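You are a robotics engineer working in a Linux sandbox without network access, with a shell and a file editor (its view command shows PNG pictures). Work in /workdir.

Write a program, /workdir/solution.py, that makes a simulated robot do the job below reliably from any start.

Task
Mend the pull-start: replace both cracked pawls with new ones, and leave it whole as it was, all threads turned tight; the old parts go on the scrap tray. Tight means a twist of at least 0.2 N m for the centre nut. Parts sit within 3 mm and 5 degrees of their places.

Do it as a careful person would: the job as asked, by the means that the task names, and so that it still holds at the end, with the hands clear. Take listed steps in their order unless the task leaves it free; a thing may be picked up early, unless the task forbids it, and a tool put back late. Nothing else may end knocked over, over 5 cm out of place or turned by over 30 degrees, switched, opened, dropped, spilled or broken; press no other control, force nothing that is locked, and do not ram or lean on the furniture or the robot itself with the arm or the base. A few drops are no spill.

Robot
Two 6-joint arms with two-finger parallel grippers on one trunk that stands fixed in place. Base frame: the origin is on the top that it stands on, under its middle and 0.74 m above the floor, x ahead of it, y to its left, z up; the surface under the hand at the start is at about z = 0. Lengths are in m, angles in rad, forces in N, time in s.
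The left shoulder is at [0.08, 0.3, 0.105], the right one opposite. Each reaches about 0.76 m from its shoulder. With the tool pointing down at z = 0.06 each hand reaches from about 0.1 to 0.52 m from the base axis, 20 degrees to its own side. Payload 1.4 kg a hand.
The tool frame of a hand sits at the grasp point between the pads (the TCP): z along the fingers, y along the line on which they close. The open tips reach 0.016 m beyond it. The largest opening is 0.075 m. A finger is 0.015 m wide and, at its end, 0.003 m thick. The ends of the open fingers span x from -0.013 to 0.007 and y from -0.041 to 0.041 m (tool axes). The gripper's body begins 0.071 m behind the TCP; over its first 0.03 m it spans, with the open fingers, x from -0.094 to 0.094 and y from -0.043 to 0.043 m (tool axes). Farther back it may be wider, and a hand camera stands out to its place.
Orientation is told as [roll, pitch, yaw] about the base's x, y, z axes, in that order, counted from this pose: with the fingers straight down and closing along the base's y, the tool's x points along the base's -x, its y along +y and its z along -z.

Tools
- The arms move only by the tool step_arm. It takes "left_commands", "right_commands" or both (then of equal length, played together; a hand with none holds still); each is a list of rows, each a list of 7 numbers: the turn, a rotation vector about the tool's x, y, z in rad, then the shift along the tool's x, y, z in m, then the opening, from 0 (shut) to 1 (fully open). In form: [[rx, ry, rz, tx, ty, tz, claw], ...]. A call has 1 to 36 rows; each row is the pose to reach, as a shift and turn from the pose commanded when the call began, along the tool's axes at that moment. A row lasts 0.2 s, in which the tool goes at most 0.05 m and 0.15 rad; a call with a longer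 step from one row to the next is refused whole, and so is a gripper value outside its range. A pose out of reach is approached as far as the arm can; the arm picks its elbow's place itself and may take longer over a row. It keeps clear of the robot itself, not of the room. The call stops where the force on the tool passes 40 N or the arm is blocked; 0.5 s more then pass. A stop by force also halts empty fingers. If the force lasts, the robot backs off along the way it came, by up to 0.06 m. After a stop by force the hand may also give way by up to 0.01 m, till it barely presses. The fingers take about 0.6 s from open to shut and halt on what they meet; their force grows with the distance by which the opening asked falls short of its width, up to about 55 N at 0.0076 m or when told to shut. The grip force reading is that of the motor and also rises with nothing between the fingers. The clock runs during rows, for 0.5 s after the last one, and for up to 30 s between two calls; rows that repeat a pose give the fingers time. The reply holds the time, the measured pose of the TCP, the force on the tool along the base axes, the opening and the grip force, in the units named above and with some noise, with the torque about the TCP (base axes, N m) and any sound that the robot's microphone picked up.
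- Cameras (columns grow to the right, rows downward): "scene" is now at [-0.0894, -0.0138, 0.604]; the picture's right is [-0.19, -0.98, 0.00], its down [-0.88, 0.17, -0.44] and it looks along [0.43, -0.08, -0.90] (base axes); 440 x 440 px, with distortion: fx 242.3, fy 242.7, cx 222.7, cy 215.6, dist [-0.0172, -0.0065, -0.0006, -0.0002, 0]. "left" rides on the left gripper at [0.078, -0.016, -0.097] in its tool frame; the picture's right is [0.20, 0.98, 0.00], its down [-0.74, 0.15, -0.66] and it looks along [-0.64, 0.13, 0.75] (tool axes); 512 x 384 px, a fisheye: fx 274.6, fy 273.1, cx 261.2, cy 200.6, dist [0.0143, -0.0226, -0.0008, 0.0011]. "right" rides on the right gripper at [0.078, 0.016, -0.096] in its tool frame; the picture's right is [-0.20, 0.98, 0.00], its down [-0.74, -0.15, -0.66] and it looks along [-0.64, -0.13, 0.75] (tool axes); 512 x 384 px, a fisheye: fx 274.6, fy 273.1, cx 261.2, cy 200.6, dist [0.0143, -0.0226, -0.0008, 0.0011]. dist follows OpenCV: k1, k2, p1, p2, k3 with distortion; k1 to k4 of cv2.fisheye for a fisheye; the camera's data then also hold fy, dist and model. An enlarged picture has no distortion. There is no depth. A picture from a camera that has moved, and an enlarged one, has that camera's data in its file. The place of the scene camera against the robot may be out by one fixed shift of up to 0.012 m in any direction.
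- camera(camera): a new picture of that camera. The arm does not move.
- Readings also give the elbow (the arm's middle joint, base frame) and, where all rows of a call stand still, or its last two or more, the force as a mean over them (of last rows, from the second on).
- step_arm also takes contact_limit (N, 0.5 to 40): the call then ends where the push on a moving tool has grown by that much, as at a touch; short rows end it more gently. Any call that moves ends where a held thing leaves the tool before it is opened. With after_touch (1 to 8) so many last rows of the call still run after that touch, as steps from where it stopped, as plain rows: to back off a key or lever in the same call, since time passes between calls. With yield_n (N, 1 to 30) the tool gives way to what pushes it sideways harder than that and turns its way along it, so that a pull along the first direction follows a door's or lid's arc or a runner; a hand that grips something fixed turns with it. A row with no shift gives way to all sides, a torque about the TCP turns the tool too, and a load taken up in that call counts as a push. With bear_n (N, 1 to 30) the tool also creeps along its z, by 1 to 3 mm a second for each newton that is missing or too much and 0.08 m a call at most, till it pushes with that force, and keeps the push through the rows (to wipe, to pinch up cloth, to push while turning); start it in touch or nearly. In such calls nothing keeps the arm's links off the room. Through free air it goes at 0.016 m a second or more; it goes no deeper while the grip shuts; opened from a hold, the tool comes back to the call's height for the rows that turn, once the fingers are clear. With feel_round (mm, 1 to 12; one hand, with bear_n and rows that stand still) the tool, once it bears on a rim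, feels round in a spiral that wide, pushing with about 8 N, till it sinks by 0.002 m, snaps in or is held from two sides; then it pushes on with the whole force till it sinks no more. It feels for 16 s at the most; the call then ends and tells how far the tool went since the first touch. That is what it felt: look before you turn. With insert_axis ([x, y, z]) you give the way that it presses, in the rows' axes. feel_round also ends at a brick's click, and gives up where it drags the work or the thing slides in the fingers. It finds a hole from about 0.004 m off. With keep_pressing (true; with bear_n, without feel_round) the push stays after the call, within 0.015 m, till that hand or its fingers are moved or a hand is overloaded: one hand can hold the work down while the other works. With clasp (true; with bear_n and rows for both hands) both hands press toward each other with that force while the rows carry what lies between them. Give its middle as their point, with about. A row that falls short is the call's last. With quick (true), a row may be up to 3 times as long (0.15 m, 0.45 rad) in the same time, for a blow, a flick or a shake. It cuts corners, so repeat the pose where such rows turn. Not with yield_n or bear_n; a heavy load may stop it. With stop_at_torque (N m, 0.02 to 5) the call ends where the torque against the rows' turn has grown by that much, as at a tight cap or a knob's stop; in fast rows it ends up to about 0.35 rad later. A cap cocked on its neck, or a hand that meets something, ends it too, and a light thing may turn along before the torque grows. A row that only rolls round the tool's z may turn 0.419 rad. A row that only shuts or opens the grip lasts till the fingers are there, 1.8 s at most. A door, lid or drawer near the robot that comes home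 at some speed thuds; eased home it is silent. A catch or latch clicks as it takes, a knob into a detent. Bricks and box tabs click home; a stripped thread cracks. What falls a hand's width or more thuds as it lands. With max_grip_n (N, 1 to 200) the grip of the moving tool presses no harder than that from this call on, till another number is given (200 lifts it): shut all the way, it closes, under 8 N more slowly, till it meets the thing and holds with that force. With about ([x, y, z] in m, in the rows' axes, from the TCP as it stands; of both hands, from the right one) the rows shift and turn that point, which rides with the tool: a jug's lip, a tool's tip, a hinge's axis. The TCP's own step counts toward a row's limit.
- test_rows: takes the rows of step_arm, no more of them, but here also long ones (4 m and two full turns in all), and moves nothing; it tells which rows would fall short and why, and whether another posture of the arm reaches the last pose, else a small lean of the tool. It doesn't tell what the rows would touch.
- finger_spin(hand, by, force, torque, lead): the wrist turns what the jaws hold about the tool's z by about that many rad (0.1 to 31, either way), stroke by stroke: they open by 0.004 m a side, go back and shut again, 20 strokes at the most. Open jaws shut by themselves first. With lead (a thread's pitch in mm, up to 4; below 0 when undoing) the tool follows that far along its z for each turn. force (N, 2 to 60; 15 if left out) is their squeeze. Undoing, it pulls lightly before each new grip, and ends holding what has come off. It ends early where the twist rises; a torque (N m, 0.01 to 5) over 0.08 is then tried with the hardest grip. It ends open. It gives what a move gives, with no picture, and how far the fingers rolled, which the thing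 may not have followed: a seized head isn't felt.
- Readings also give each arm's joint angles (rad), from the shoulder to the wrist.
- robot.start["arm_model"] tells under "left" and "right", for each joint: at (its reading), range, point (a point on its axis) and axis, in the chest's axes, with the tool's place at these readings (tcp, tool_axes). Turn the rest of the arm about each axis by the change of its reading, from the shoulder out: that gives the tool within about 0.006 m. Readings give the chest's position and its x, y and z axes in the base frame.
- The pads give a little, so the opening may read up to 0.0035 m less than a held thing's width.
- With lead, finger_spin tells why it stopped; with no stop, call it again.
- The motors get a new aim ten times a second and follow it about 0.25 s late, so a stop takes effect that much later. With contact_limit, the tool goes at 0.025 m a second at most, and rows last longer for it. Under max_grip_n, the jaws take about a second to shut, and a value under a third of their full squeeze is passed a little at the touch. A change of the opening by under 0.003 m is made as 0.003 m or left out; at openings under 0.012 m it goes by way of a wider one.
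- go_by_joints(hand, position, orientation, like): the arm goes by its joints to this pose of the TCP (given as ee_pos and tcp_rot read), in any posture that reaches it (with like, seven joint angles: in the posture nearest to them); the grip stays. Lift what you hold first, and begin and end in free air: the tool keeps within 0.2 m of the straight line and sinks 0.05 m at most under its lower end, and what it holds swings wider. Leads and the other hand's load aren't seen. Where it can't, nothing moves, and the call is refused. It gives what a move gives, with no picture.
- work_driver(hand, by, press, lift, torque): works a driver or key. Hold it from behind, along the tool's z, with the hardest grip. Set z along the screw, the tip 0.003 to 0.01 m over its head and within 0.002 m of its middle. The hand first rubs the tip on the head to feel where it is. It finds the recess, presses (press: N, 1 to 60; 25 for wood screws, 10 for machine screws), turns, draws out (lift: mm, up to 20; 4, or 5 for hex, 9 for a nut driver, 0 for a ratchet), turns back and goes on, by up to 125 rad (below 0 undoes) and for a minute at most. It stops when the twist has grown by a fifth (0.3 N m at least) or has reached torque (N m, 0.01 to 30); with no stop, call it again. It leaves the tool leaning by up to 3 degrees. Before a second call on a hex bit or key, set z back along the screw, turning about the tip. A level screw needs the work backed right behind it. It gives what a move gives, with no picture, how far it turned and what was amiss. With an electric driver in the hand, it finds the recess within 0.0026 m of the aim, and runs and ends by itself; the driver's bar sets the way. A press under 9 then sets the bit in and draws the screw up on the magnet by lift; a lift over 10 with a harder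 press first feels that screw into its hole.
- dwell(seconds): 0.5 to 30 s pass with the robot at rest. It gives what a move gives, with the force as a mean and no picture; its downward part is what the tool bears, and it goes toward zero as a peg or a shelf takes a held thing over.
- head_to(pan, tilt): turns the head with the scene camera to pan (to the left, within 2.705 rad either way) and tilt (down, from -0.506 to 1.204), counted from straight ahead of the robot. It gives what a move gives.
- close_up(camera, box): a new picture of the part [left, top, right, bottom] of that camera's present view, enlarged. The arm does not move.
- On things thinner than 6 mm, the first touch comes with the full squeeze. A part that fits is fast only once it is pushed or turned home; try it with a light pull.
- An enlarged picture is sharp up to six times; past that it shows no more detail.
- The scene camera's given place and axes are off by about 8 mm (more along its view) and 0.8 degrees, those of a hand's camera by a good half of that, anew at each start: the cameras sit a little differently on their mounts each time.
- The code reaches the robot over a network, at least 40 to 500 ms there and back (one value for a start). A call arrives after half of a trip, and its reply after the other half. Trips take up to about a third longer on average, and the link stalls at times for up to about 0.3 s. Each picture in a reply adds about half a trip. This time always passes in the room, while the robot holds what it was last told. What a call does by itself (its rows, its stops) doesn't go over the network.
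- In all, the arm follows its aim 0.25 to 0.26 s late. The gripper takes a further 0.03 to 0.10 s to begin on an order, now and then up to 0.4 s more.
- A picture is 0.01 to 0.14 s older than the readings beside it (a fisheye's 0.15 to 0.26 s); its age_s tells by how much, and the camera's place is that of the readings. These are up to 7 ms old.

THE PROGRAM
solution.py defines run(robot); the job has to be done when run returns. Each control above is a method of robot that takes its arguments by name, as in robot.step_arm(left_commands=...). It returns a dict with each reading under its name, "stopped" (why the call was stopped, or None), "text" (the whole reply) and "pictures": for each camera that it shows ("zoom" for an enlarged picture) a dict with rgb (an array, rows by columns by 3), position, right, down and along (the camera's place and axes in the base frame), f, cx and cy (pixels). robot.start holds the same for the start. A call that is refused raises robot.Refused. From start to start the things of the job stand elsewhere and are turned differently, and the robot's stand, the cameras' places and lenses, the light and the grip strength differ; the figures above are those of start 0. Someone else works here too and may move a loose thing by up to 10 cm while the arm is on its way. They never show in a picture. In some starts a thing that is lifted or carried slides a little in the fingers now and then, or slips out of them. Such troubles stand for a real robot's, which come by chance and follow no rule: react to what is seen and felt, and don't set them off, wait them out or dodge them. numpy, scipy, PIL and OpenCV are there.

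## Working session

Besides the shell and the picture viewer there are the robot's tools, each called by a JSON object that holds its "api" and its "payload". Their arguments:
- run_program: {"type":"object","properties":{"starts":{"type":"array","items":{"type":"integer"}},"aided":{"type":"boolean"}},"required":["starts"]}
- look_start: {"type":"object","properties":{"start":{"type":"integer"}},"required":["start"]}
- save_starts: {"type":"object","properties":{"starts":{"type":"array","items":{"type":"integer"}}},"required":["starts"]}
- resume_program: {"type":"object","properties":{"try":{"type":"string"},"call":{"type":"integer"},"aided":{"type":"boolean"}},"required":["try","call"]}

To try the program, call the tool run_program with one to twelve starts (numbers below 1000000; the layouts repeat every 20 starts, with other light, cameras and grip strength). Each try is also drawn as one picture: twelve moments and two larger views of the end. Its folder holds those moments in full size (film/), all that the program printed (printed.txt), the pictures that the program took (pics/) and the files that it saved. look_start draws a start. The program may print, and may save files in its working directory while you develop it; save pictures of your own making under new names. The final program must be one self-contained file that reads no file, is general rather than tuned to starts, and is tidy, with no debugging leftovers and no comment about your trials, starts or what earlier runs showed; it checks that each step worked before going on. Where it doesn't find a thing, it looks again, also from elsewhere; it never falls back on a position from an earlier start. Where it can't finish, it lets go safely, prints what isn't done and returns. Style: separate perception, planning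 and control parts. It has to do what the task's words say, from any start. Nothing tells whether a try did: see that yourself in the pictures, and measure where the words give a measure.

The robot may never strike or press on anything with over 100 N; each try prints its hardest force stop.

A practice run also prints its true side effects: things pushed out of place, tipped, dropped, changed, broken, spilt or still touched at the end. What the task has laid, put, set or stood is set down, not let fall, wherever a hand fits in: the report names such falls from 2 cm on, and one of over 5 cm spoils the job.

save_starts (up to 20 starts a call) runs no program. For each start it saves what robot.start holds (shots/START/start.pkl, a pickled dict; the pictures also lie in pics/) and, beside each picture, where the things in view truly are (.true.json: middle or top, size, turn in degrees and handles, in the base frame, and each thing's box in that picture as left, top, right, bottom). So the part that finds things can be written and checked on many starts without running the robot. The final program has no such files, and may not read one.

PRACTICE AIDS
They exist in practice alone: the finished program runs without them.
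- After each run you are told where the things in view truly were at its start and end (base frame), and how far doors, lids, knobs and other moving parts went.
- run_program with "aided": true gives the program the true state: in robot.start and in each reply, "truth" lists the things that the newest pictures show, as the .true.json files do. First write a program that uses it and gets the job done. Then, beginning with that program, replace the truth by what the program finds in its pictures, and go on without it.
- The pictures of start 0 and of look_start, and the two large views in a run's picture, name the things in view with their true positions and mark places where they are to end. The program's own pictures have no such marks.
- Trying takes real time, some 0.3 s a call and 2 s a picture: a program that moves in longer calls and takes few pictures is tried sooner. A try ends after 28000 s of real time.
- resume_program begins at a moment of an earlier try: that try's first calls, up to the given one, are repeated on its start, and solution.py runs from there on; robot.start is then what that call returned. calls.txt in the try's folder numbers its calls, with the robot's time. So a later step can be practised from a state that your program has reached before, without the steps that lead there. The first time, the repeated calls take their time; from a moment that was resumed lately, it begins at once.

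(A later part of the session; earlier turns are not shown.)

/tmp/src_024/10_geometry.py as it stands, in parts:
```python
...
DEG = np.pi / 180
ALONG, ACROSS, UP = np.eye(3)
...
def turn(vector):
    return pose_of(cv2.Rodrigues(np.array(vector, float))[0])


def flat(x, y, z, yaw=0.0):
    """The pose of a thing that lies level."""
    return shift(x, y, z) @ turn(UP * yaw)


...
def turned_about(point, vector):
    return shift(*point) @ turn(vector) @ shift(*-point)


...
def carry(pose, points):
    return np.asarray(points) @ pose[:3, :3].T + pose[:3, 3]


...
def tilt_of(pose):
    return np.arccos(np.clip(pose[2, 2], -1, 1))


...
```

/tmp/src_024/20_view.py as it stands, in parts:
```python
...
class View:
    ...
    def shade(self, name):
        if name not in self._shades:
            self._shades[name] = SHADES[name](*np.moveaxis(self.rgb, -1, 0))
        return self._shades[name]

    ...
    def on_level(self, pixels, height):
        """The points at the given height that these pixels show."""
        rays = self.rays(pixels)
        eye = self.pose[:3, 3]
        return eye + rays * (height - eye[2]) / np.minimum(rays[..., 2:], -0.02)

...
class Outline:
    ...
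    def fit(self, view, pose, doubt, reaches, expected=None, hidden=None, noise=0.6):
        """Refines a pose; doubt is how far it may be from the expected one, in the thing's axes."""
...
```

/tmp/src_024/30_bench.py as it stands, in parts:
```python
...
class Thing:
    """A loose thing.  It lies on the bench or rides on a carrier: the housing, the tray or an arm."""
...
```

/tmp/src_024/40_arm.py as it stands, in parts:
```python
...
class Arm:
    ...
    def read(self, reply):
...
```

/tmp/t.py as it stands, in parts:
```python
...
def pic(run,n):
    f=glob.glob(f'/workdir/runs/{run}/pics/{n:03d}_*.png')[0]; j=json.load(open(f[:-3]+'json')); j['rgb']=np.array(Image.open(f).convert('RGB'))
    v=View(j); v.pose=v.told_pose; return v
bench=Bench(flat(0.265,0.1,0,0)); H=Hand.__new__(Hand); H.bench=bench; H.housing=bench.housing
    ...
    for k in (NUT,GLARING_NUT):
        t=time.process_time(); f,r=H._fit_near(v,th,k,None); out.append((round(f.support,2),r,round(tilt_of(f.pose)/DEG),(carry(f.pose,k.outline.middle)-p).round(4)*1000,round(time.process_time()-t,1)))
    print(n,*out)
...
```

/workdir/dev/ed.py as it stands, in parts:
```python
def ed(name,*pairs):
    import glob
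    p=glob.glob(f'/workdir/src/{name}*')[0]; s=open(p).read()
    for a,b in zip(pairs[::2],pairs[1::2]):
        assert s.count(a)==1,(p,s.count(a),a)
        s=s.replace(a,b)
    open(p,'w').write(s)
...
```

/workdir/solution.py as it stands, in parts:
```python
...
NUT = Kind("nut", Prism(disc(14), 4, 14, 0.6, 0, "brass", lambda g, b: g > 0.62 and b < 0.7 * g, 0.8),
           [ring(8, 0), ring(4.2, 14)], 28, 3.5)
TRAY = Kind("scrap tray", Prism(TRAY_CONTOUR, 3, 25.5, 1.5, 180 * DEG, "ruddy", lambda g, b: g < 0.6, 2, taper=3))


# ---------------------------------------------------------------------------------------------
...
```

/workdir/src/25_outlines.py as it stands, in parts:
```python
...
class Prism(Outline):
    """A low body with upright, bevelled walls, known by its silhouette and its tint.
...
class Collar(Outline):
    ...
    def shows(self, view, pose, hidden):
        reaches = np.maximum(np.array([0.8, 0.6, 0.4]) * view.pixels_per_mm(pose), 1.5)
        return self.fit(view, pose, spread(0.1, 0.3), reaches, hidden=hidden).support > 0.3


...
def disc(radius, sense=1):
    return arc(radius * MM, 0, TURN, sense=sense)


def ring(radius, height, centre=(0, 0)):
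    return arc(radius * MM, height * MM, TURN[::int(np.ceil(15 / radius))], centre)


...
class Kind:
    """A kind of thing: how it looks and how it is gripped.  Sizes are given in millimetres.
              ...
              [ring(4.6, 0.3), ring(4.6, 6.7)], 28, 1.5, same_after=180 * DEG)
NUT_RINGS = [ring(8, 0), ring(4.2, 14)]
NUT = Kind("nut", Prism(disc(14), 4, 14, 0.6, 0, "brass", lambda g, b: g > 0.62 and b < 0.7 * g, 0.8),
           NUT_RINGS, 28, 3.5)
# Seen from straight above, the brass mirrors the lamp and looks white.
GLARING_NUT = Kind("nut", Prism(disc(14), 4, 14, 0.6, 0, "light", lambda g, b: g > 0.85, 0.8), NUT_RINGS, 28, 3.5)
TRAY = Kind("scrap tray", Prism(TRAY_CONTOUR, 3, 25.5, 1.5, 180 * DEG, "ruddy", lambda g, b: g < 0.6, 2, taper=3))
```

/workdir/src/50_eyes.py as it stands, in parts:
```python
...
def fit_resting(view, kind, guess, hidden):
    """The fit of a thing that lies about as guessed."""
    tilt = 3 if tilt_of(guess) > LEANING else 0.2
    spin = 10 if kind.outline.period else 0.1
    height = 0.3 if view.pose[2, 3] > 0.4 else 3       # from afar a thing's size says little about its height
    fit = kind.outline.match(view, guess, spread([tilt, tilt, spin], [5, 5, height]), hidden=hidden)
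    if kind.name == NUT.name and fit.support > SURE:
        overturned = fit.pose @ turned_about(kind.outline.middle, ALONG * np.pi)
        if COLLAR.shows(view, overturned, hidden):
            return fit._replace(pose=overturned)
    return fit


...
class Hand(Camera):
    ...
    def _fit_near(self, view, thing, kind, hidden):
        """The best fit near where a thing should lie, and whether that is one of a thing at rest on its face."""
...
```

```bash
cd /workdir; cat exp/nutflip.py; cat exp/chaos.py; cat src/40_arm.py
```

```text
SKIP = tuple(range(3, 11)); STOP_AFTER = 11
Thing.lost_at = []
STOP_AFTER = 11
_travel = Handler.travel
DROPS = {}
def travel(self, hand, goal, opening=None):
    global RNG
    if "RNG" not in globals(): RNG = np.random.default_rng(int(hand.arm.robot.start["pictures"]["scene"]["rgb"].sum()))
    part, arm = self.load(hand), hand.arm
    key = (id(part), self.bench.new_pawls[0].carrier is self.bench.housing)
    if part is not None and key not in DROPS and part.width == part.kind.width:
        DROPS[key] = True
        if RNG.random() < 0.55:
            aims = arm.led(self.planner.way(arm, goal, part, opening))[0]
            k = min(int(RNG.integers(2, 8)), len(aims) - 1); aims = (aims + aims[-1:] * 3)[:k + 3]
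            wide = (part.width + 0.006) / FULL_OPENING
            arm.play(aims, [arm.claw] * k + [wide] * 3)
            note("DROP", part.kind.name, k, part.middle / MM)
            arm.move(raised(arm.pose, 0.02)); arm.set_opening(0)
            self.check_hold(hand)
    return _travel(self, hand, goal, opening)
Handler.travel = travel


# ---------------------------------------------------------------------------------------------
# Control: the arms
# ---------------------------------------------------------------------------------------------

JOINTS = [0, 1, 3, 4, 5, 6]        # the third of the seven readings belongs to no joint


class Linkage:
    """An arm's geometry, as the robot's own readings have it."""

    def __init__(self, start, side):
        model, chest = start["arm_model"][side], np.array(start["chest position"])
        self.rest = np.array(model["at"])[JOINTS]
        self.limits = np.array(model["range"])[JOINTS]
        self.points = np.array(model["point"])[JOINTS] + chest
        self.axes = unit(np.array(model["axis"])[JOINTS])
        self.tool = pose_of(square_up(np.array(model["tool_axes"]).T), np.array(model["tcp"]) + chest)

    def chain(self, joints):
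        """The tool's pose, and a point on each joint's axis with that axis."""
        pose, points, axes = np.eye(4), np.empty((6, 3)), np.empty((6, 3))
        for n, (point, axis, angle) in enumerate(zip(self.points, self.axes, joints - self.rest)):
            points[n], axes[n] = carry(pose, point), pose[:3, :3] @ axis
            step = turn(axis * angle)
            step[:3, 3] = point - step[:3, :3] @ point
            pose = pose @ step
        return pose @ self.tool, points, axes

    def pose(self, joints):
        return self.chain(joints)[0]

    def jacobian(self, joints):
        pose, points, axes = self.chain(joints)
        return np.vstack([axes.T, np.cross(axes, pose[:3, 3] - points).T])

    def weight_torques(self, joints):
        """Roughly what the arm's own weight asks of each joint, in N m."""
        pose, points, axes = self.chain(joints)
        middles = np.vstack([(points[1:4] + points[2:5]) / 2, points[5], carry(pose, (-0.03, 0, -0.1))])
        weights = np.outer([1.4, 1.0, 0.45, 0.4, 0.8], -9.81 * UP)
        return np.array([np.cross(middles[max(n - 1, 0):] - points[n], weights[max(n - 1, 0):]).sum(0)
                         @ axes[n] for n in range(6)])

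    def solve(self, goal, joints, pose=None):
        """The joint angles near these that bring the tool to the goal, or None."""
        for _ in range(25):
            now = (pose or self.pose)(joints)
            miss = np.r_[to_twist(goal @ inverse(now))[:3], goal[:3, 3] - now[:3, 3]]
            if np.abs(miss).max() < 1e-5:
                return joints
            jacobian = self.jacobian(joints)
            step = np.linalg.solve(jacobian.T @ jacobian + 1e-6 * np.eye(6), jacobian.T @ miss)
            joints = joints + step / max(1.0, np.abs(step).max() / 0.5)
        return None

    def refine(self, joints, told):
        """The joint angles that agree best with their own coarse readings and the tool's."""
        now, weights = self.pose(joints), 1 / spread(0.06, 0.08)
        miss = np.r_[to_twist(told @ inverse(now))[:3], told[:3, 3] - now[:3, 3]]
        system = np.vstack([weights[:, None] * self.jacobian(joints), np.eye(6) / (0.07 * DEG)])
        return joints + np.linalg.lstsq(system, np.r_[weights * miss, np.zeros(6)], rcond=None)[0]

    def margin(self, joints):
        return min((joints - self.limits[:, 0]).min(), (self.limits[:, 1] - joints).min())


class Calibration:
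    """A Kalman filter for where the tool truly is, given the joints' readings.

    Its state: the joints' zero errors, their give under weight, the pose of the arm's foot, the
    pose of the hand on the wrist, and a small drift that only holds near the last sighting.
    """
    DRIFT = spread([0.12, 0.12, 0.25], 0.4)

    def __init__(self, linkage):
        self.linkage = linkage
        self.state = np.r_[np.zeros(6), np.array([0, 0.1, 0.15, 1.1, 0.8, 0]) * DEG, np.zeros(18)]
        self.cover = np.diag(np.r_[np.full(6, 1.8 * DEG), np.array([0.01, 0.1, 0.15, 0.4, 0.5, 0.01]) * DEG,
                                   spread([0.4, 0.4, 1.0], [10, 10, 3]), spread(0.4, 1.0), self.DRIFT] ** 2)

    def pose(self, joints, state=None):
        zero, give, foot, hand, drift = np.split(self.state if state is None else state, 5)
        bent = joints + zero + give * self.linkage.weight_torques(joints)
        return from_twist(foot) @ self.linkage.pose(bent) @ from_twist(hand + drift)

    def _slopes(self, joints):
        back = inverse(self.pose(joints))
        return np.stack([to_twist(back @ self.pose(joints, self.state + nudge))
                         for nudge in np.eye(30) * 1e-6], -1) / 1e-6

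    def doubt(self, joints):
        """The covariance of the tool's pose, in its own axes."""
        slopes = self._slopes(joints)
        return slopes @ self.cover @ slopes.T

    def moved(self, joint_travel):
        keep = 0.9 * np.exp(-joint_travel / 0.3)
        self.state[24:] *= keep
        self.cover[24:] *= keep
        self.cover[:, 24:] *= keep
        self.cover[24:, 24:] += (1 - keep ** 2) * np.diag(self.DRIFT ** 2)

    def sighted(self, joints, tool, cover):
        """Takes in a measured pose of the tool, with its covariance in the tool's axes."""
        slopes = self._slopes(joints)
        miss = to_twist(inverse(self.pose(joints)) @ tool)
        gain = self.cover @ slopes.T @ np.linalg.inv(slopes @ self.cover @ slopes.T + cover)
        self.state += gain @ miss
        self.cover = (np.eye(30) - gain @ slopes) @ self.cover


def twist_map(pose):
    """Turns a twist in the axes of a frame at this pose into the same motion in the outer axes."""
    rotation = pose[:3, :3]
    return np.block([[rotation, np.zeros((3, 3))], [np.cross(pose[:3, 3], rotation.T).T, rotation]])


class Arm:
    """One arm: moves its tool to true poses, leading each joint by as much as its friction holds."""
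    ROWS, ROW_SHIFT, ROW_TURN = 36, 30 * MM, 0.12
    STRETCHED = 0.3                # the elbow's angle at which the arm is all but straight
    STIFFNESS = np.array([70, 70, 70, 10, 10, 7.5])        # of the joints, in N m a radian

    def __init__(self, robot, side):
        self.robot, self.side = robot, side
        self.linkage = Linkage(robot.start, side)
        self.calibration = Calibration(self.linkage)
        self.joints = self.linkage.rest
        self.read(robot.start)
        self.aim = self.joints
        self.claw = 1.0
        self.lead = np.outer([-1, 1], [0.006, 0.007, 0.007, 0.007, 0.005, 0.008])
        self.told_mount = inverse(self.told) @ View(robot.start["pictures"][side]).told_pose
        self.mount = self.told_mount

    def read(self, reply):
        self.reply = reply
        self.told = (shift(*reply[self.side + "_ee_pos"])
                     @ pose_of(Rotation.from_euler("xyz", reply[self.side + "_tcp_rot"]).as_matrix())
                     @ POINTING_DOWN)
        joints = self.linkage.refine(np.array(reply[self.side + "_joint angles"])[JOINTS], self.told)
        self.calibration.moved(np.abs(joints - self.joints).max())
        self.joints = joints
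        self.opening = reply[self.side + "_grip_width"]
        self.force = np.array(reply[self.side + "_ft_force"])
        self.moment = np.array(reply[self.side + "_moment"])
        return reply

    @property
    def pose(self):
        return self.calibration.pose(self.joints)

    @property
    def neutral(self):
        return self.lead.mean(0)

    @property
    def squeezes(self):
        return self.claw * FULL_OPENING < self.opening - 1.5 * MM

    @property
    def foot(self):
        return shift(*self.linkage.points[0, :2])

    def bearing(self, pose):
        """The direction in which a pose lies from the arm's foot."""
        return np.arctan2(pose[1, 3] - self.foot[1, 3], pose[0, 3] - self.foot[0, 3])

    def roll(self, tool):
        """How far a downward tool is turned away from its bearing."""
        return wrap(yaw_of(tool @ POINTING_DOWN) - self.bearing(tool))

    def solve(self, goal, near=None):
        """Joint angles for a true pose; the wrist is first turned the way that stays in its range."""
        if near is None:
            near = self.linkage.rest + np.r_[self.bearing(goal) * self.linkage.axes[0, 2], 0, 0, 0, 0,
                                             self.roll(goal) * self.linkage.axes[5, 2]]
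        return self.linkage.solve(goal, near, self.calibration.pose)

    def margin(self, goal):
        """How far the joints stay from their limits at this pose."""
        hopeful = apart(goal, self.foot) < 0.6 and abs(self.roll(goal)) < 135 * DEG
        joints = self.solve(goal) if hopeful else None
        return -1.0 if joints is None else min(self.linkage.margin(joints), joints[2] - self.STRETCHED)

    def within_limits(self, joints):
        return np.clip(joints, *(self.linkage.limits + [0.003, -0.003]).T)

    def in_short_steps(self, aims, longest):
        """The aims within the joints' limits, with more between those that are too far apart for one row."""
        steps = [self.aim]
        for aim in map(self.within_limits, aims):
            last, count = steps[-1], 1
            while self.longest_step(np.linspace(last, aim, count + 1)) > longest:
                count += 1
            if count > 1: note("   split", count, len(steps))  # DEV
            steps.extend(np.linspace(last, aim, count + 1)[1:])
        return steps[1:]

    def play(self, aims, opening=None, **options):
        """Sends joint aims, a row each."""
        claw = self.claw if opening is None else opening / FULL_OPENING
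        aims = self.in_short_steps(aims, 3.6 if options.get("quick") else 1.2)
        for first in range(0, len(aims), self.ROWS):
            back, part = inverse(self.linkage.pose(self.aim)), aims[first:first + self.ROWS]
            rows = [[float(value) for value in np.r_[to_twist(back @ self.linkage.pose(aim)), claw]] for aim in part]
            before = self.joints  # DEV
            wall = time.time()  # DEV
            try:
                self.read(self.robot.step_arm(**{self.side + "_commands": rows}, **options))
            except self.robot.Refused as refusal:
                raise Hindered(f"a move of the {self.side} arm was refused ({refusal})") from refusal
            self.aim, self.claw = part[-1], claw
            record("play", wall=time.time() - wall, now=wall, side=self.side, before=before, aims=np.array(part), q=self.joints, F=self.force, M=self.moment, w=self.opening, lead=self.lead.copy(), t=self.reply["time_s"], stopped=self.reply["stopped"], text=self.reply["text"], pose=self.pose)  # DEV
            if self.reply["stopped"]:
                self.aim = self.joints
                return False
        return True

    def within_reach(self, goal):
        """The goal, drawn a little toward the arm's foot if it is too far out, and its joint angles."""
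        inward = unit((self.foot - goal)[:3, 3] * [1, 1, 0])
        for pull in np.arange(0, 0.06, 0.004):
            nearer = shift(*pull * inward) @ goal
            joints = self.solve(nearer)
            if joints is not None and self.linkage.margin(joints) > -0.2:
                if pull: note("   drawn in", pull)  # DEV
                return nearer, joints
        raise Hindered(f"the {self.side} arm cannot reach a place")

    def route(self, goal, pace=1.0, since=None):
        """Joint angles, a row apart, along the straight way to the goal."""
        since = self.joints if since is None else since
        start, (goal, end) = self.calibration.pose(since), self.within_reach(goal)
        length = np.linalg.norm(goal[:3, 3] - start[:3, 3])
        rows = int(max(length / self.ROW_SHIFT / pace, 1))
        while True:
            route = [since]
            for share in np.arange(1, rows + 1) / rows:
                near = since + share * (end - since)
                pose = self.calibration.pose(near)
                pose[:3, 3] = start[:3, 3] + share * (goal[:3, 3] - start[:3, 3])
                joints = self.solve(pose, near)
                route.append(near if joints is None else joints)
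            excess = self.longest_step(route)
            if excess <= 1 or rows > 3 * self.ROWS:
                return route[1:]
            rows = int(rows * excess) + 1

    def longest_step(self, route):
        """The longest step along a route, as a share of what a row may take."""
        poses = [self.linkage.pose(self.within_limits(joints)) for joints in route]
        steps = np.array([to_twist(inverse(a) @ b) for a, b in zip(poses, poses[1:])])
        return max(np.linalg.norm(steps[:, :3], axis=1).max() / self.ROW_TURN,
                   np.linalg.norm(steps[:, 3:], axis=1).max() / (1.3 * self.ROW_SHIFT))

    def led(self, route):
        """The aims that take the joints along a route in spite of their friction, and their last ways."""
        way, aims = np.zeros(6), []
        for step, joints in zip(np.diff([self.joints] + route, axis=0), route):
            way = np.where(np.abs(step) > 0.0004, np.sign(step), way)
            aims.append(joints + self.neutral + way * (self.lead[1] - self.neutral))
        return aims, way

    def pressing(self, force):
        """By how much the joints have to be led for the tool to press straight down with this force."""
        return -force * self.linkage.jacobian(self.joints)[5] / self.STIFFNESS

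    def follow(self, route, opening=None, free=True):
        """Runs through the joint angles and comes to rest on the last, with the motors slack."""
        aims, way = self.led(route)
        aims += [aims[-1]] * 2 + [route[-1] + self.neutral]
        done = self.play(aims, opening)
        short = self.within_limits(route[-1]) - self.joints
        if done and free and np.abs(short).max() > 0.04:
            self.aim = self.joints + self.neutral
        elif done and free:
            learnt = 0.6 * np.clip(short, -0.006, 0.006) * np.array([way < 0, way > 0])
            self.lead = np.clip(self.lead + learnt, [[-0.022], [-0.004]], [[0.004], [0.022]])
        return done

    def move(self, goal, opening=None, pace=1.0):
        """Moves straight through free air."""
        return self.follow(self.route(goal, pace), opening)

    def home_in(self, goal, within):
        """Corrects the pose till the tool point is that near the goal."""
        for _ in range(5):
            miss = to_twist(inverse(self.pose) @ goal)
            askew = np.linalg.norm(miss[:3]) > 0.8 * DEG
            if np.linalg.norm(miss[3:]) < within and not askew:
                break
            if askew or np.linalg.norm(miss[3:]) > 5 * MM:
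                route = self.route(goal)
            else:
                step = np.linalg.solve(self.linkage.jacobian(self.joints)[3:, :3], goal[:3, 3] - self.pose[:3, 3])
                route = [self.joints + np.r_[step, 0, 0, 0]]
            if not self.follow(route):
                break
        note("   home", _, dm(to_twist(inverse(self.pose) @ goal)))  # DEV

    def lower(self, goal, pace=0.15):
        """Goes down to a pose where it may meet something; returns by how much it stays above it."""
        near = raised(goal, 12 * MM)
        route = self.route(near, 0.3) if self.pose[2, 3] > near[2, 3] + 8 * MM else []
        self.follow(route + self.route(goal, pace, route[-1] if route else None), free=False)
        note("   lower", round((self.pose[2, 3] - goal[2, 3]) / MM, 1), self.force)  # DEV
        return self.pose[2, 3] - goal[2, 3]

    def set_opening(self, opening, **options):
        self.play([self.aim] * 2, opening, **options)
```

```bash
cd /workdir; cat runs/025_start5415/printed.txt; sed -n 255,345p runs/025_start5415/calls.txt | cut -c1-150; ls runs/025_start5415; cat dev/ed.py
```

```text
The nut slipped out of the left hand.
Could not start the nut: after several tries, a thing is not to be seen.
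Not done: start the nut; run the nut down; tighten the nut.
255 421.8 s close_up
256 422.1 s close_up
257 427.1 s step_arm
258 427.3 s camera
259 427.6 s close_up
260 442.2 s step_arm
261 442.4 s camera
262 442.7 s close_up
263 456.2 s step_arm
264 456.4 s camera
265 456.8 s close_up
266 457.1 s camera
267 457.4 s close_up
268 457.7 s close_up
269 462.8 s step_arm
270 463.0 s camera
271 463.3 s close_up
272 479.8 s step_arm
273 480.0 s camera
274 480.3 s close_up
275 493.8 s step_arm
276 494.0 s camera
277 494.3 s close_up
278 494.6 s camera
279 495.0 s close_up
280 495.3 s close_up
281 500.4 s step_arm
282 500.6 s camera
283 501.1 s close_up
284 517.8 s step_arm
285 518.0 s camera
286 518.4 s close_up
287 520.3 s step_arm
288 522.0 s step_arm
289 526.6 s step_arm
290 528.5 s step_arm
291 530.0 s step_arm
292 532.2 s step_arm
293 534.3 s step_arm
294 535.8 s step_arm
295 538.1 s step_arm
296 540.2 s step_arm
297 541.8 s step_arm
298 544.1 s step_arm
299 546.4 s step_arm
300 547.9 s step_arm
301 550.7 s step_arm
302 552.8 s step_arm
303 554.3 s step_arm
304 556.7 s step_arm
305 558.8 s step_arm
306 560.3 s step_arm
307 563.1 s step_arm
308 565.2 s step_arm
309 566.7 s step_arm
310 569.4 s step_arm
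311 571.5 s step_arm
312 573.0 s step_arm
313 576.0 s step_arm
314 578.2 s step_arm
315 579.7 s step_arm
316 581.6 s step_arm
317 583.4 s step_arm
318 585.1 s step_arm
319 585.3 s camera
320 585.6 s close_up
321 600.4 s step_arm
322 600.6 s camera
323 600.9 s close_up
324 601.2 s camera
325 601.5 s close_up
326 601.9 s close_up
327 606.0 s step_arm
328 606.3 s camera
329 606.6 s close_up
330 621.0 s step_arm
331 621.3 s camera
332 621.6 s close_up
333 623.5 s step_arm
334 625.0 s step_arm
335 626.5 s step_arm
336 627.9 s step_arm
337 628.8 s step_arm
338 630.1 s step_arm
339 632.2 s step_arm
340 632.5 s camera
341 632.8 s close_up
342 645.7 s step_arm
343 645.9 s camera
344 646.2 s close_up
345 660.7 s step_arm
calls.txt
film
film.png
pics
printed.txt
solution.py
def ed(name,*pairs):
    import glob
    p=glob.glob(f'/workdir/src/{name}*')[0]; s=open(p).read()
    for a,b in zip(pairs[::2],pairs[1::2]):
        assert s.count(a)==1,(p,s.count(a),a)
        s=s.replace(a,b)
    open(p,'w').write(s)
def between(name,start,end,new):
    import glob
    p=glob.glob(f'/workdir/src/{name}*')[0]; s=open(p).read()
    assert s.count(start)==1,(p,s.count(start),start)
    i=s.index(start); j=s.index(end,i+len(start)) if end else len(s)
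    open(p,'w').write(s[:i]+new+s[j:])
```

```bash
cd /workdir; cat src/20_view.py; cat src/10_geometry.py | sed -n 1,60p
```

```text
# ---------------------------------------------------------------------------------------------
# Perception: pictures, and outlines fitted to them
# ---------------------------------------------------------------------------------------------

SHADES = {
    "green": lambda r, g, b: g - b,
    "brass": lambda r, g, b: np.min([g - b, 3 * r - 2 * g - b, 2.5 * g - r - 1.5 * b], 0).clip(0),
    "red": lambda r, g, b: r - g,
    "ruddy": lambda r, g, b: 150 * (r - g) / (r + g + 20),
    "brown": lambda r, g, b: 2 * np.minimum(r - g, g - b).clip(0),
    "light": lambda r, g, b: (r + g + b) / 3,
}


class View:
    """One picture with its lens, and the best known pose of its camera."""

    def __init__(self, picture):
        self.rgb = np.asarray(picture["rgb"], np.float32)
        self.size = np.array(self.rgb.shape[1::-1])
        self.focal = np.array([picture["f"], picture.get("fy", picture["f"])])
        self.centre = np.array([picture["cx"], picture["cy"]]) - 0.5
        self.model = picture.get("model")
        self.dist = np.array(picture.get("dist", np.zeros(5)), float)
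        axes = np.array([picture["right"], picture["down"], picture["along"]]).T
        self.told_pose = pose_of(square_up(axes), picture["position"])
        self.pose = self.told_pose
        self._shades = {"colour": self.rgb}

    def shade(self, name):
        if name not in self._shades:
            self._shades[name] = SHADES[name](*np.moveaxis(self.rgb, -1, 0))
        return self._shades[name]

    def blurred(self, name, width):
        if (name, width) not in self._shades:
            self._shades[name, width] = cv2.GaussianBlur(self.shade(name), (0, 0), width)
        return self._shades[name, width]

    def _bend(self, angle):
        return 1 + sum(k * angle ** (2 * n + 2) for n, k in enumerate(self.dist[:4]))

    def lens(self, points):
        """Pixels of points that are given in the camera's axes."""
        if self.model == "fisheye":
            off_axis = np.hypot(points[..., 0], points[..., 1]) + 1e-12
            angle = np.arctan2(off_axis, points[..., 2])
            plane = points[..., :2] * (angle * self._bend(angle) / off_axis)[..., None]
        else:
            plane = points[..., :2] / np.maximum(points[..., 2:], MM)
            if self.model == "radial":
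                k1, k2, p1, p2, k3 = self.dist
                x, y = plane[..., 0], plane[..., 1]
                r2 = x * x + y * y
                gain = 1 + r2 * (k1 + r2 * (k2 + r2 * k3))
                plane = np.stack([x * gain + 2 * p1 * x * y + p2 * (r2 + 2 * x * x),
                                  y * gain + p1 * (r2 + 2 * y * y) + 2 * p2 * x * y], -1)
        return plane * self.focal + self.centre

    def pixels(self, points, pose=np.eye(4)):
        return self.lens(carry(inverse(self.pose) @ pose, points))

    def rays(self, pixels):
        plane = (np.asarray(pixels, float) - self.centre) / self.focal
        if self.model == "fisheye":
            radius = np.linalg.norm(plane, axis=-1, keepdims=True) + 1e-12
            angle = radius
            for _ in range(8):
                angle = radius / self._bend(angle)
            rays = np.concatenate([plane * np.sin(angle) / radius, np.cos(angle)], -1)
        else:
            rays = np.concatenate([plane, np.ones_like(plane[..., :1])], -1)
            for _ in range(5):
                rays[..., :2] += plane - (self.lens(rays) - self.centre) / self.focal
        return unit(rays) @ self.pose[:3, :3].T

    def on_level(self, pixels, height):
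        """The points at the given height that these pixels show."""
        rays = self.rays(pixels)
        eye = self.pose[:3, 3]
        return eye + rays * (height - eye[2]) / np.minimum(rays[..., 2:], -0.02)

    def shows(self, pixels, margin=4):
        return np.all((pixels > margin) & (pixels < self.size - 1 - margin), axis=-1)

    def pixels_per_mm(self, pose):
        return self.focal[0] * MM / np.linalg.norm(pose[:3, 3] - self.pose[:3, 3])


def sample(image, pixels):
    grid = pixels.reshape(-1, pixels.shape[-2], 2).astype(np.float32)
    values = cv2.remap(image, grid[..., 0], grid[..., 1], cv2.INTER_LINEAR,
                       borderMode=cv2.BORDER_REPLICATE)
    return values.reshape(pixels.shape[:-1] + image.shape[2:])


# Points on a thing's edges, in its own axes.  Going outward the shade falls (sense 1), rises
# (sense -1) or changes either way (sense 0).
Edges = namedtuple("Edges", "points outward tangent sense")
# Support is the share of an outline that agrees with the picture, at these pixels.
Fit = namedtuple("Fit", "pose information support pixels", defaults=(None, None, 0.0, ()))


def join(*edges):
    return Edges(*(np.concatenate(field) for field in zip(*edges)))


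def only(edges, chosen):
    return Edges(*(field[chosen] for field in edges))


def arc(radius, height, angles, centre=(0, 0), sense=1):
    outward = np.stack([np.cos(angles), np.sin(angles), 0 * angles], -1)
    return Edges(np.r_[centre, height] + radius * outward, outward, np.cross(UP, outward),
                 np.full(len(angles), sense))


def line(start, end, outward, count, sense=1):
    start, end = np.array(start, float), np.array(end, float)
    shares = (np.arange(count)[:, None] + 0.5) / count
    return Edges(start + shares * (end - start), np.tile(unit(np.array(outward, float)), (count, 1)),
                 np.tile(unit(end - start), (count, 1)), np.full(count, sense))


def facing(edges, eye):
    """How far the wall under each edge point is turned to the eye, from -1 to 1."""
    return np.sum(unit(eye - edges.points) * edges.outward, -1)


def drawn(view, edges, pose):
    """The pixels of the edges, and their outward directions in the picture."""
    pixels = view.pixels(edges.points, pose)
    along = unit(view.pixels(edges.points + 1e-4 * edges.tangent, pose) - pixels)
    out = view.pixels(edges.points + 1e-4 * edges.outward, pose) - pixels
    normals = np.stack([along[:, 1], -along[:, 0]], -1)
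    return pixels, normals * np.where(np.sum(normals * out, -1) < 0, -1, 1)[:, None]


def signed(slopes, sense):
    """Edge strength from the slopes of a shade (or of all three colours) going outward."""
    if slopes.ndim == 3:
        return np.linalg.norm(slopes, axis=-1) / np.sqrt(3)
    return np.where(sense[:, None] == 0, np.abs(slopes), -slopes * sense[:, None])


def find_edges(image, pixels, normals, sense, reach, ample):
    """For each pixel, the offset along its normal to the nearest strong edge, and that edge's strength."""
    step = 0.5
    offsets = np.arange(-reach - 3, reach + 3.01, step)
    lines = pixels[:, None] + offsets[None, :, None] * normals[:, None]
    sideways = np.stack([-normals[:, 1], normals[:, 0]], -1)[:, None]
    profiles = sum(sample(image, lines + k * sideways) for k in (-1, 0, 1)) / 3
    slopes = ndimage.gaussian_filter1d(profiles, 1 / step, axis=1, order=1) / step
    strength, offsets = signed(slopes, sense)[:, 5:-5], offsets[5:-5]
    before, here, after = strength[:, :-2], strength[:, 1:-1], strength[:, 2:]
    peaks = np.where((here >= before) & (here >= after), here, 0)
    best = np.argmax(peaks / (1 + peaks / ample) / (1 + (offsets[1:-1] / reach) ** 2), axis=1)
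    a, b, c = (field[np.arange(len(best)), best] for field in (before, peaks, after))
    fine = np.clip(0.5 * (a - c) / np.minimum(a - 2 * b + c, -1e-6), -1, 1)
    return offsets[1:-1][best] + step * fine, b


class Outline:
    """What a kind of thing looks like: its edges as seen from an eye, and the shade they show in."""
    shade = "colour"
    faintest, ample = 3.0, np.inf      # the weakest edge that counts, and the strength that is enough

    def edges(self, eye):
        raise NotImplementedError

    def visible(self, view, pose, hidden=None):
        edges = self.edges(carry(inverse(pose), view.pose[:3, 3]))
        shown = view.shows(view.pixels(edges.points, pose))
        if hidden is not None:
            shown &= ~hidden(carry(pose, edges.points))
        return only(edges, shown)

    def scores(self, view, pose, blur, hidden=None, moves=np.zeros((1, 2))):
        """How well the edges lie on those of the blurred picture, after each of these moves in pixels."""
        edges, image = self.visible(view, pose, hidden), view.blurred(self.shade, blur)
        if len(edges.points) < 12:
            return np.zeros(len(moves))
        pixels, normals = drawn(view, edges, pose)
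        places, span = pixels[:, None] + moves[None], blur * normals[:, None]
        strength = signed(sample(image, places + span) - sample(image, places - span), edges.sense)
        return np.mean(strength / (np.abs(strength) + 4 * self.faintest), axis=0)

    def slide(self, view, pose, reach, hidden=None, grain=14):
        """Slides the outline over the picture, by up to reach pixels, to where it fits best."""
        edges = self.visible(view, pose, hidden)
        if len(edges.points) < 12:
            return pose
        step = max(1.0, reach / grain)
        steps = np.arange(-reach, reach + 0.1, step)
        moves = np.stack(np.meshgrid(steps, steps), -1).reshape(-1, 2)
        best = moves[np.argmax(self.scores(view, pose, step, hidden, moves))]
        middle = view.pixels(edges.points, pose).mean(0)
        before, after = view.rays(np.array([middle, middle + best]))
        distance = np.linalg.norm(carry(pose, edges.points).mean(0) - view.pose[:3, 3])
        return shift(*(distance * (after - before))) @ pose

    def spin(self, view, pose, reach, hidden=None):
        """Turns the outline about its axis, by up to reach, to where it fits best."""
        poses = [pose @ turn(UP * angle) for angle in np.arange(-reach, reach, 2 * DEG)]
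        return max(poses, key=lambda turned: self.scores(view, turned, 2, hidden).item())

    def fit(self, view, pose, doubt, reaches, expected=None, hidden=None, noise=0.6):
        """Refines a pose; doubt is how far it may be from the expected one, in the thing's axes."""
        expected = pose if expected is None else expected
        prior = np.diag(doubt ** -2.0)
        for reach in reaches:
            edges = self.visible(view, pose, hidden)
            if len(edges.points) < 12:
                return Fit(pose)
            pixels, normals = drawn(view, edges, pose)
            offsets, strength = find_edges(view.shade(self.shade), pixels, normals, edges.sense, reach, self.ample)
            targets = pixels + offsets[:, None] * normals
            trust = np.clip(strength / self.faintest - 0.7, 0, 1)

            def misses(candidate):
                return np.sum((view.pixels(edges.points, candidate) - targets) * normals, -1)

            for _ in range(4):
                miss = misses(pose)
                slopes = np.stack([misses(pose @ from_twist(nudge)) - miss
                                   for nudge in np.eye(6) * 1e-6], -1) / 1e-6
                weights = trust / (1 + (miss / (0.3 * reach)) ** 2) / max(noise, 0.2 * reach) ** 2
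                information = slopes.T @ (weights[:, None] * slopes)
                pull = slopes.T @ (weights * miss) + prior @ to_twist(inverse(expected) @ pose)
                pose = pose @ from_twist(-np.linalg.solve(information + prior, pull))
        agree = (np.abs(misses(pose)) < 0.5 * reach) & (trust > 0.3)
        return Fit(pose, information, agree.mean(), targets[agree])
"""Replace the two cracked pawls of a pull-start and put it together again.

Perception  fits outlines of the known parts to the pictures.  The housing's green rim is the
            reference that ties the head camera and both (inexact) arms to one frame.
Control     moves the soft arms in that frame, making up for their friction.
Planning    picks arms, grips and places, and runs the steps of the job, checking each of them.

Poses are 4 x 4 matrices in metres; a twist is a rotation vector followed by a shift.
"""
from collections import namedtuple
from itertools import chain, islice

import cv2
import numpy as np
from scipy import ndimage, signal
from scipy.spatial.transform import Rotation

MM = 0.001
DEG = np.pi / 180
ALONG, ACROSS, UP = np.eye(3)


class Trouble(Exception):
    """A step of the job could not be done."""


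class Hindered(Trouble):
    """Something went wrong that another try may get over."""


class Lost(Trouble):
    """A thing is not where it was last seen."""

    def __init__(self, thing):
        super().__init__("a thing is not to be seen")
        self.thing = thing


# ---------------------------------------------------------------------------------------------
# Geometry
# ---------------------------------------------------------------------------------------------

def pose_of(rotation=np.eye(3), position=(0, 0, 0)):
    pose = np.eye(4)
    pose[:3, :3] = rotation
    pose[:3, 3] = position
    return pose


def shift(x=0.0, y=0.0, z=0.0):
    return pose_of(position=(x, y, z))


def turn(vector):
    return pose_of(cv2.Rodrigues(np.array(vector, float))[0])


def flat(x, y, z, yaw=0.0):
    """The pose of a thing that lies level."""
    return shift(x, y, z) @ turn(UP * yaw)
```

```bash
cd /workdir; cat > /tmp/e.py <<'EOF'
exec(open('/workdir/dev/ed.py').read())
ed('25','''NUT_RINGS = [ring(8, 0), ring(4.2, 14)]
''','','''           NUT_RINGS, 28, 3.5)
# Seen from straight above, the brass mirrors the lamp and looks white.
GLARING_NUT = Kind("nut", Prism(disc(14), 4, 14, 0.6, 0, "light", lambda g, b: g > 0.85, 0.8), NUT_RINGS, 28, 3.5)
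''','''           [ring(8, 0), ring(4.2, 14)], 28, 3.5)
# Seen from straight above, the nut's flat face mirrors the lamp and looks white.
GLARING_NUT = Kind("nut", Prism(disc(13.2), 14, 14, 0, 0, "light", lambda g, b: g > 0.85, 0.8))
''','support > 0.3\n','support > 0.38\n')
ed('50','overturned = fit.pose @ turned_about(kind.outline.middle, ALONG * np.pi)','overturned = fit.pose @ turned_about(NUT.outline.middle, ALONG * np.pi)')
EOF
python3 /tmp/e.py; sed -i 's/carry(f.pose,k.outline.middle)-p/carry(f.pose,NUT.outline.middle)-p/' /tmp/t.py; sed -i 's/(round(f.support,2),r,round(tilt_of(f.pose)\/DEG),/(round(f.support,2),r,f.pose is not None and round(tilt_of(f.pose)\/DEG),f.pose is not None and /' /tmp/t.py; python3 /tmp/t.py
```

```text
299 (0.0, True, 0, array([ 0.3,  0.5, -5.9]), 8.0) (np.float64(1.0), True, 180, array([ 0.3,  0.4, -5.2]), 0.0)
312 (0.0, True, 0, array([-0.7,  0.1, -5.7]), 8.0) (np.float64(1.0), True, 180, array([-0.6,  0.1, -5. ]), 0.0)
362 (0.0, True, 0, array([-0.8, -1.2, -6.2]), 8.0) (np.float64(1.0), True, 180, array([-0.7, -1.1, -5.3]), 0.0)
396 (0.0, True, 0, array([ 0.2, -0.6, -7.2]), 7.9) (np.float64(1.0), True, 180, array([ 0.2, -0.6, -6.6]), 0.1)
309 (np.float64(0.98), True, 180, array([ 0.4, -2.5, -0.7]), 0.1) (np.float64(0.92), True, 179, array([-0.8,  4.6,  4.9]), 0.0)
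371 (np.float64(0.98), True, 180, array([ 2.8, -2. , -4.5]), 0.0) (np.float64(0.46), True, 0, array([-1.5,  0.6, -5. ]), 0.0)
374 (np.float64(0.82), True, 180, array([-1.1,  1.8,  2.5]), 0.1) (np.float64(0.58), True, 0, array([-5.6,  7.7,  5.3]), 0.0)
409 (np.float64(0.98), True, 180, array([ 3.1, -0.7, -2.5]), 0.0) (np.float64(0.51), True, 0, array([-3.9,  0.3, -2.2]), 0.0)
head, overturned 306 (np.float64(0.67), np.float64(0.65)) 1.8
head, overturned 319 (np.float64(0.69), np.float64(0.68)) 1.8
head, overturned 368 (np.float64(0.57), np.float64(0.52)) 1.8
head, overturned 403 (np.float64(0.62), np.float64(0.45)) 1.8
head, overturned 305 (np.float64(0.64), np.float64(0.67)) 1.4
head, overturned 318 (np.float64(0.63), np.float64(0.65)) 1.4
upright 73 [(np.float64(0.15), 1.5), (np.float64(0.15), 1.5), (np.float64(0.15), 1.8), (np.float64(0.17), 1.2), (np.float64(0.17), 1.8), (np.float64(0.23), 1.4), (np.float64(0.25), 1.1), (np.float64(0.31), 1.3)]
```

```bash
cd /workdir; cat > /tmp/t2.py <<'EOF'
exec(open('/tmp/t.py').read().split("for n,(u,w) in {299")[0])
NUT.outline.tint=lambda g,b: True
ims=[]
for n,(u,w) in {299:(97,105),312:(95,106),362:(117,63),396:(101,103),309:(110,92),371:(110,98),374:(102,103),409:(102,105)}.items():
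    v=pic('025_start5415',n); p=v.on_level(np.array([u,w])/200*v.size,0.016)
    bench.housing.pose=flat(0.265,-0.1,0,0)
    th=Thing(NUT,flat(*p[:2],0.025)@turn(ALONG*np.pi))
    LOG.clear()
    f,r=H._fit_near(v,th,NUT,None)
    print(n,round(f.support,2),r,round(tilt_of(f.pose)/DEG),(carry(f.pose,NUT.outline.middle)-p).round(4)*1000,[np.round(e['rgb']) for e in LOG if e['kind']=='tint'][:1])
    ims.append(cv2.resize(v.rgb.astype(np.uint8),(400,400))); ims.append(cv2.resize(np.dstack([(v.shade('brass')*4).clip(0,255).astype(np.uint8)]*3),(400,400)))
Image.fromarray(np.vstack([np.hstack(ims[i:i+4]) for i in (0,4,8)])).save('/tmp/g.png')
EOF
python3 /tmp/t2.py
```

```text
299 1.0 True 180 [ 0.3  0.5 -5.9] [array([230., 228., 224.], dtype=float32)]
312 1.0 True 180 [-0.7  0.1 -5.7] [array([248., 246., 244.], dtype=float32)]
362 0.78 True 180 [-0.8 -1.2 -6.2] [array([237., 235., 226.], dtype=float32)]
396 1.0 True 180 [ 0.2 -0.6 -7.2] [array([230., 228., 226.], dtype=float32)]
309 0.98 True 180 [ 0.4 -2.5 -0.7] [array([110.,  97.,  38.], dtype=float32)]
371 0.98 True 180 [ 2.8 -2.  -4.5] [array([83., 70., 33.], dtype=float32)]
374 0.82 True 180 [-1.1  1.8  2.5] [array([105.,  91.,  43.], dtype=float32)]
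409 0.98 True 180 [ 3.1 -0.7 -2.5] [array([132., 112.,  54.], dtype=float32)]
```

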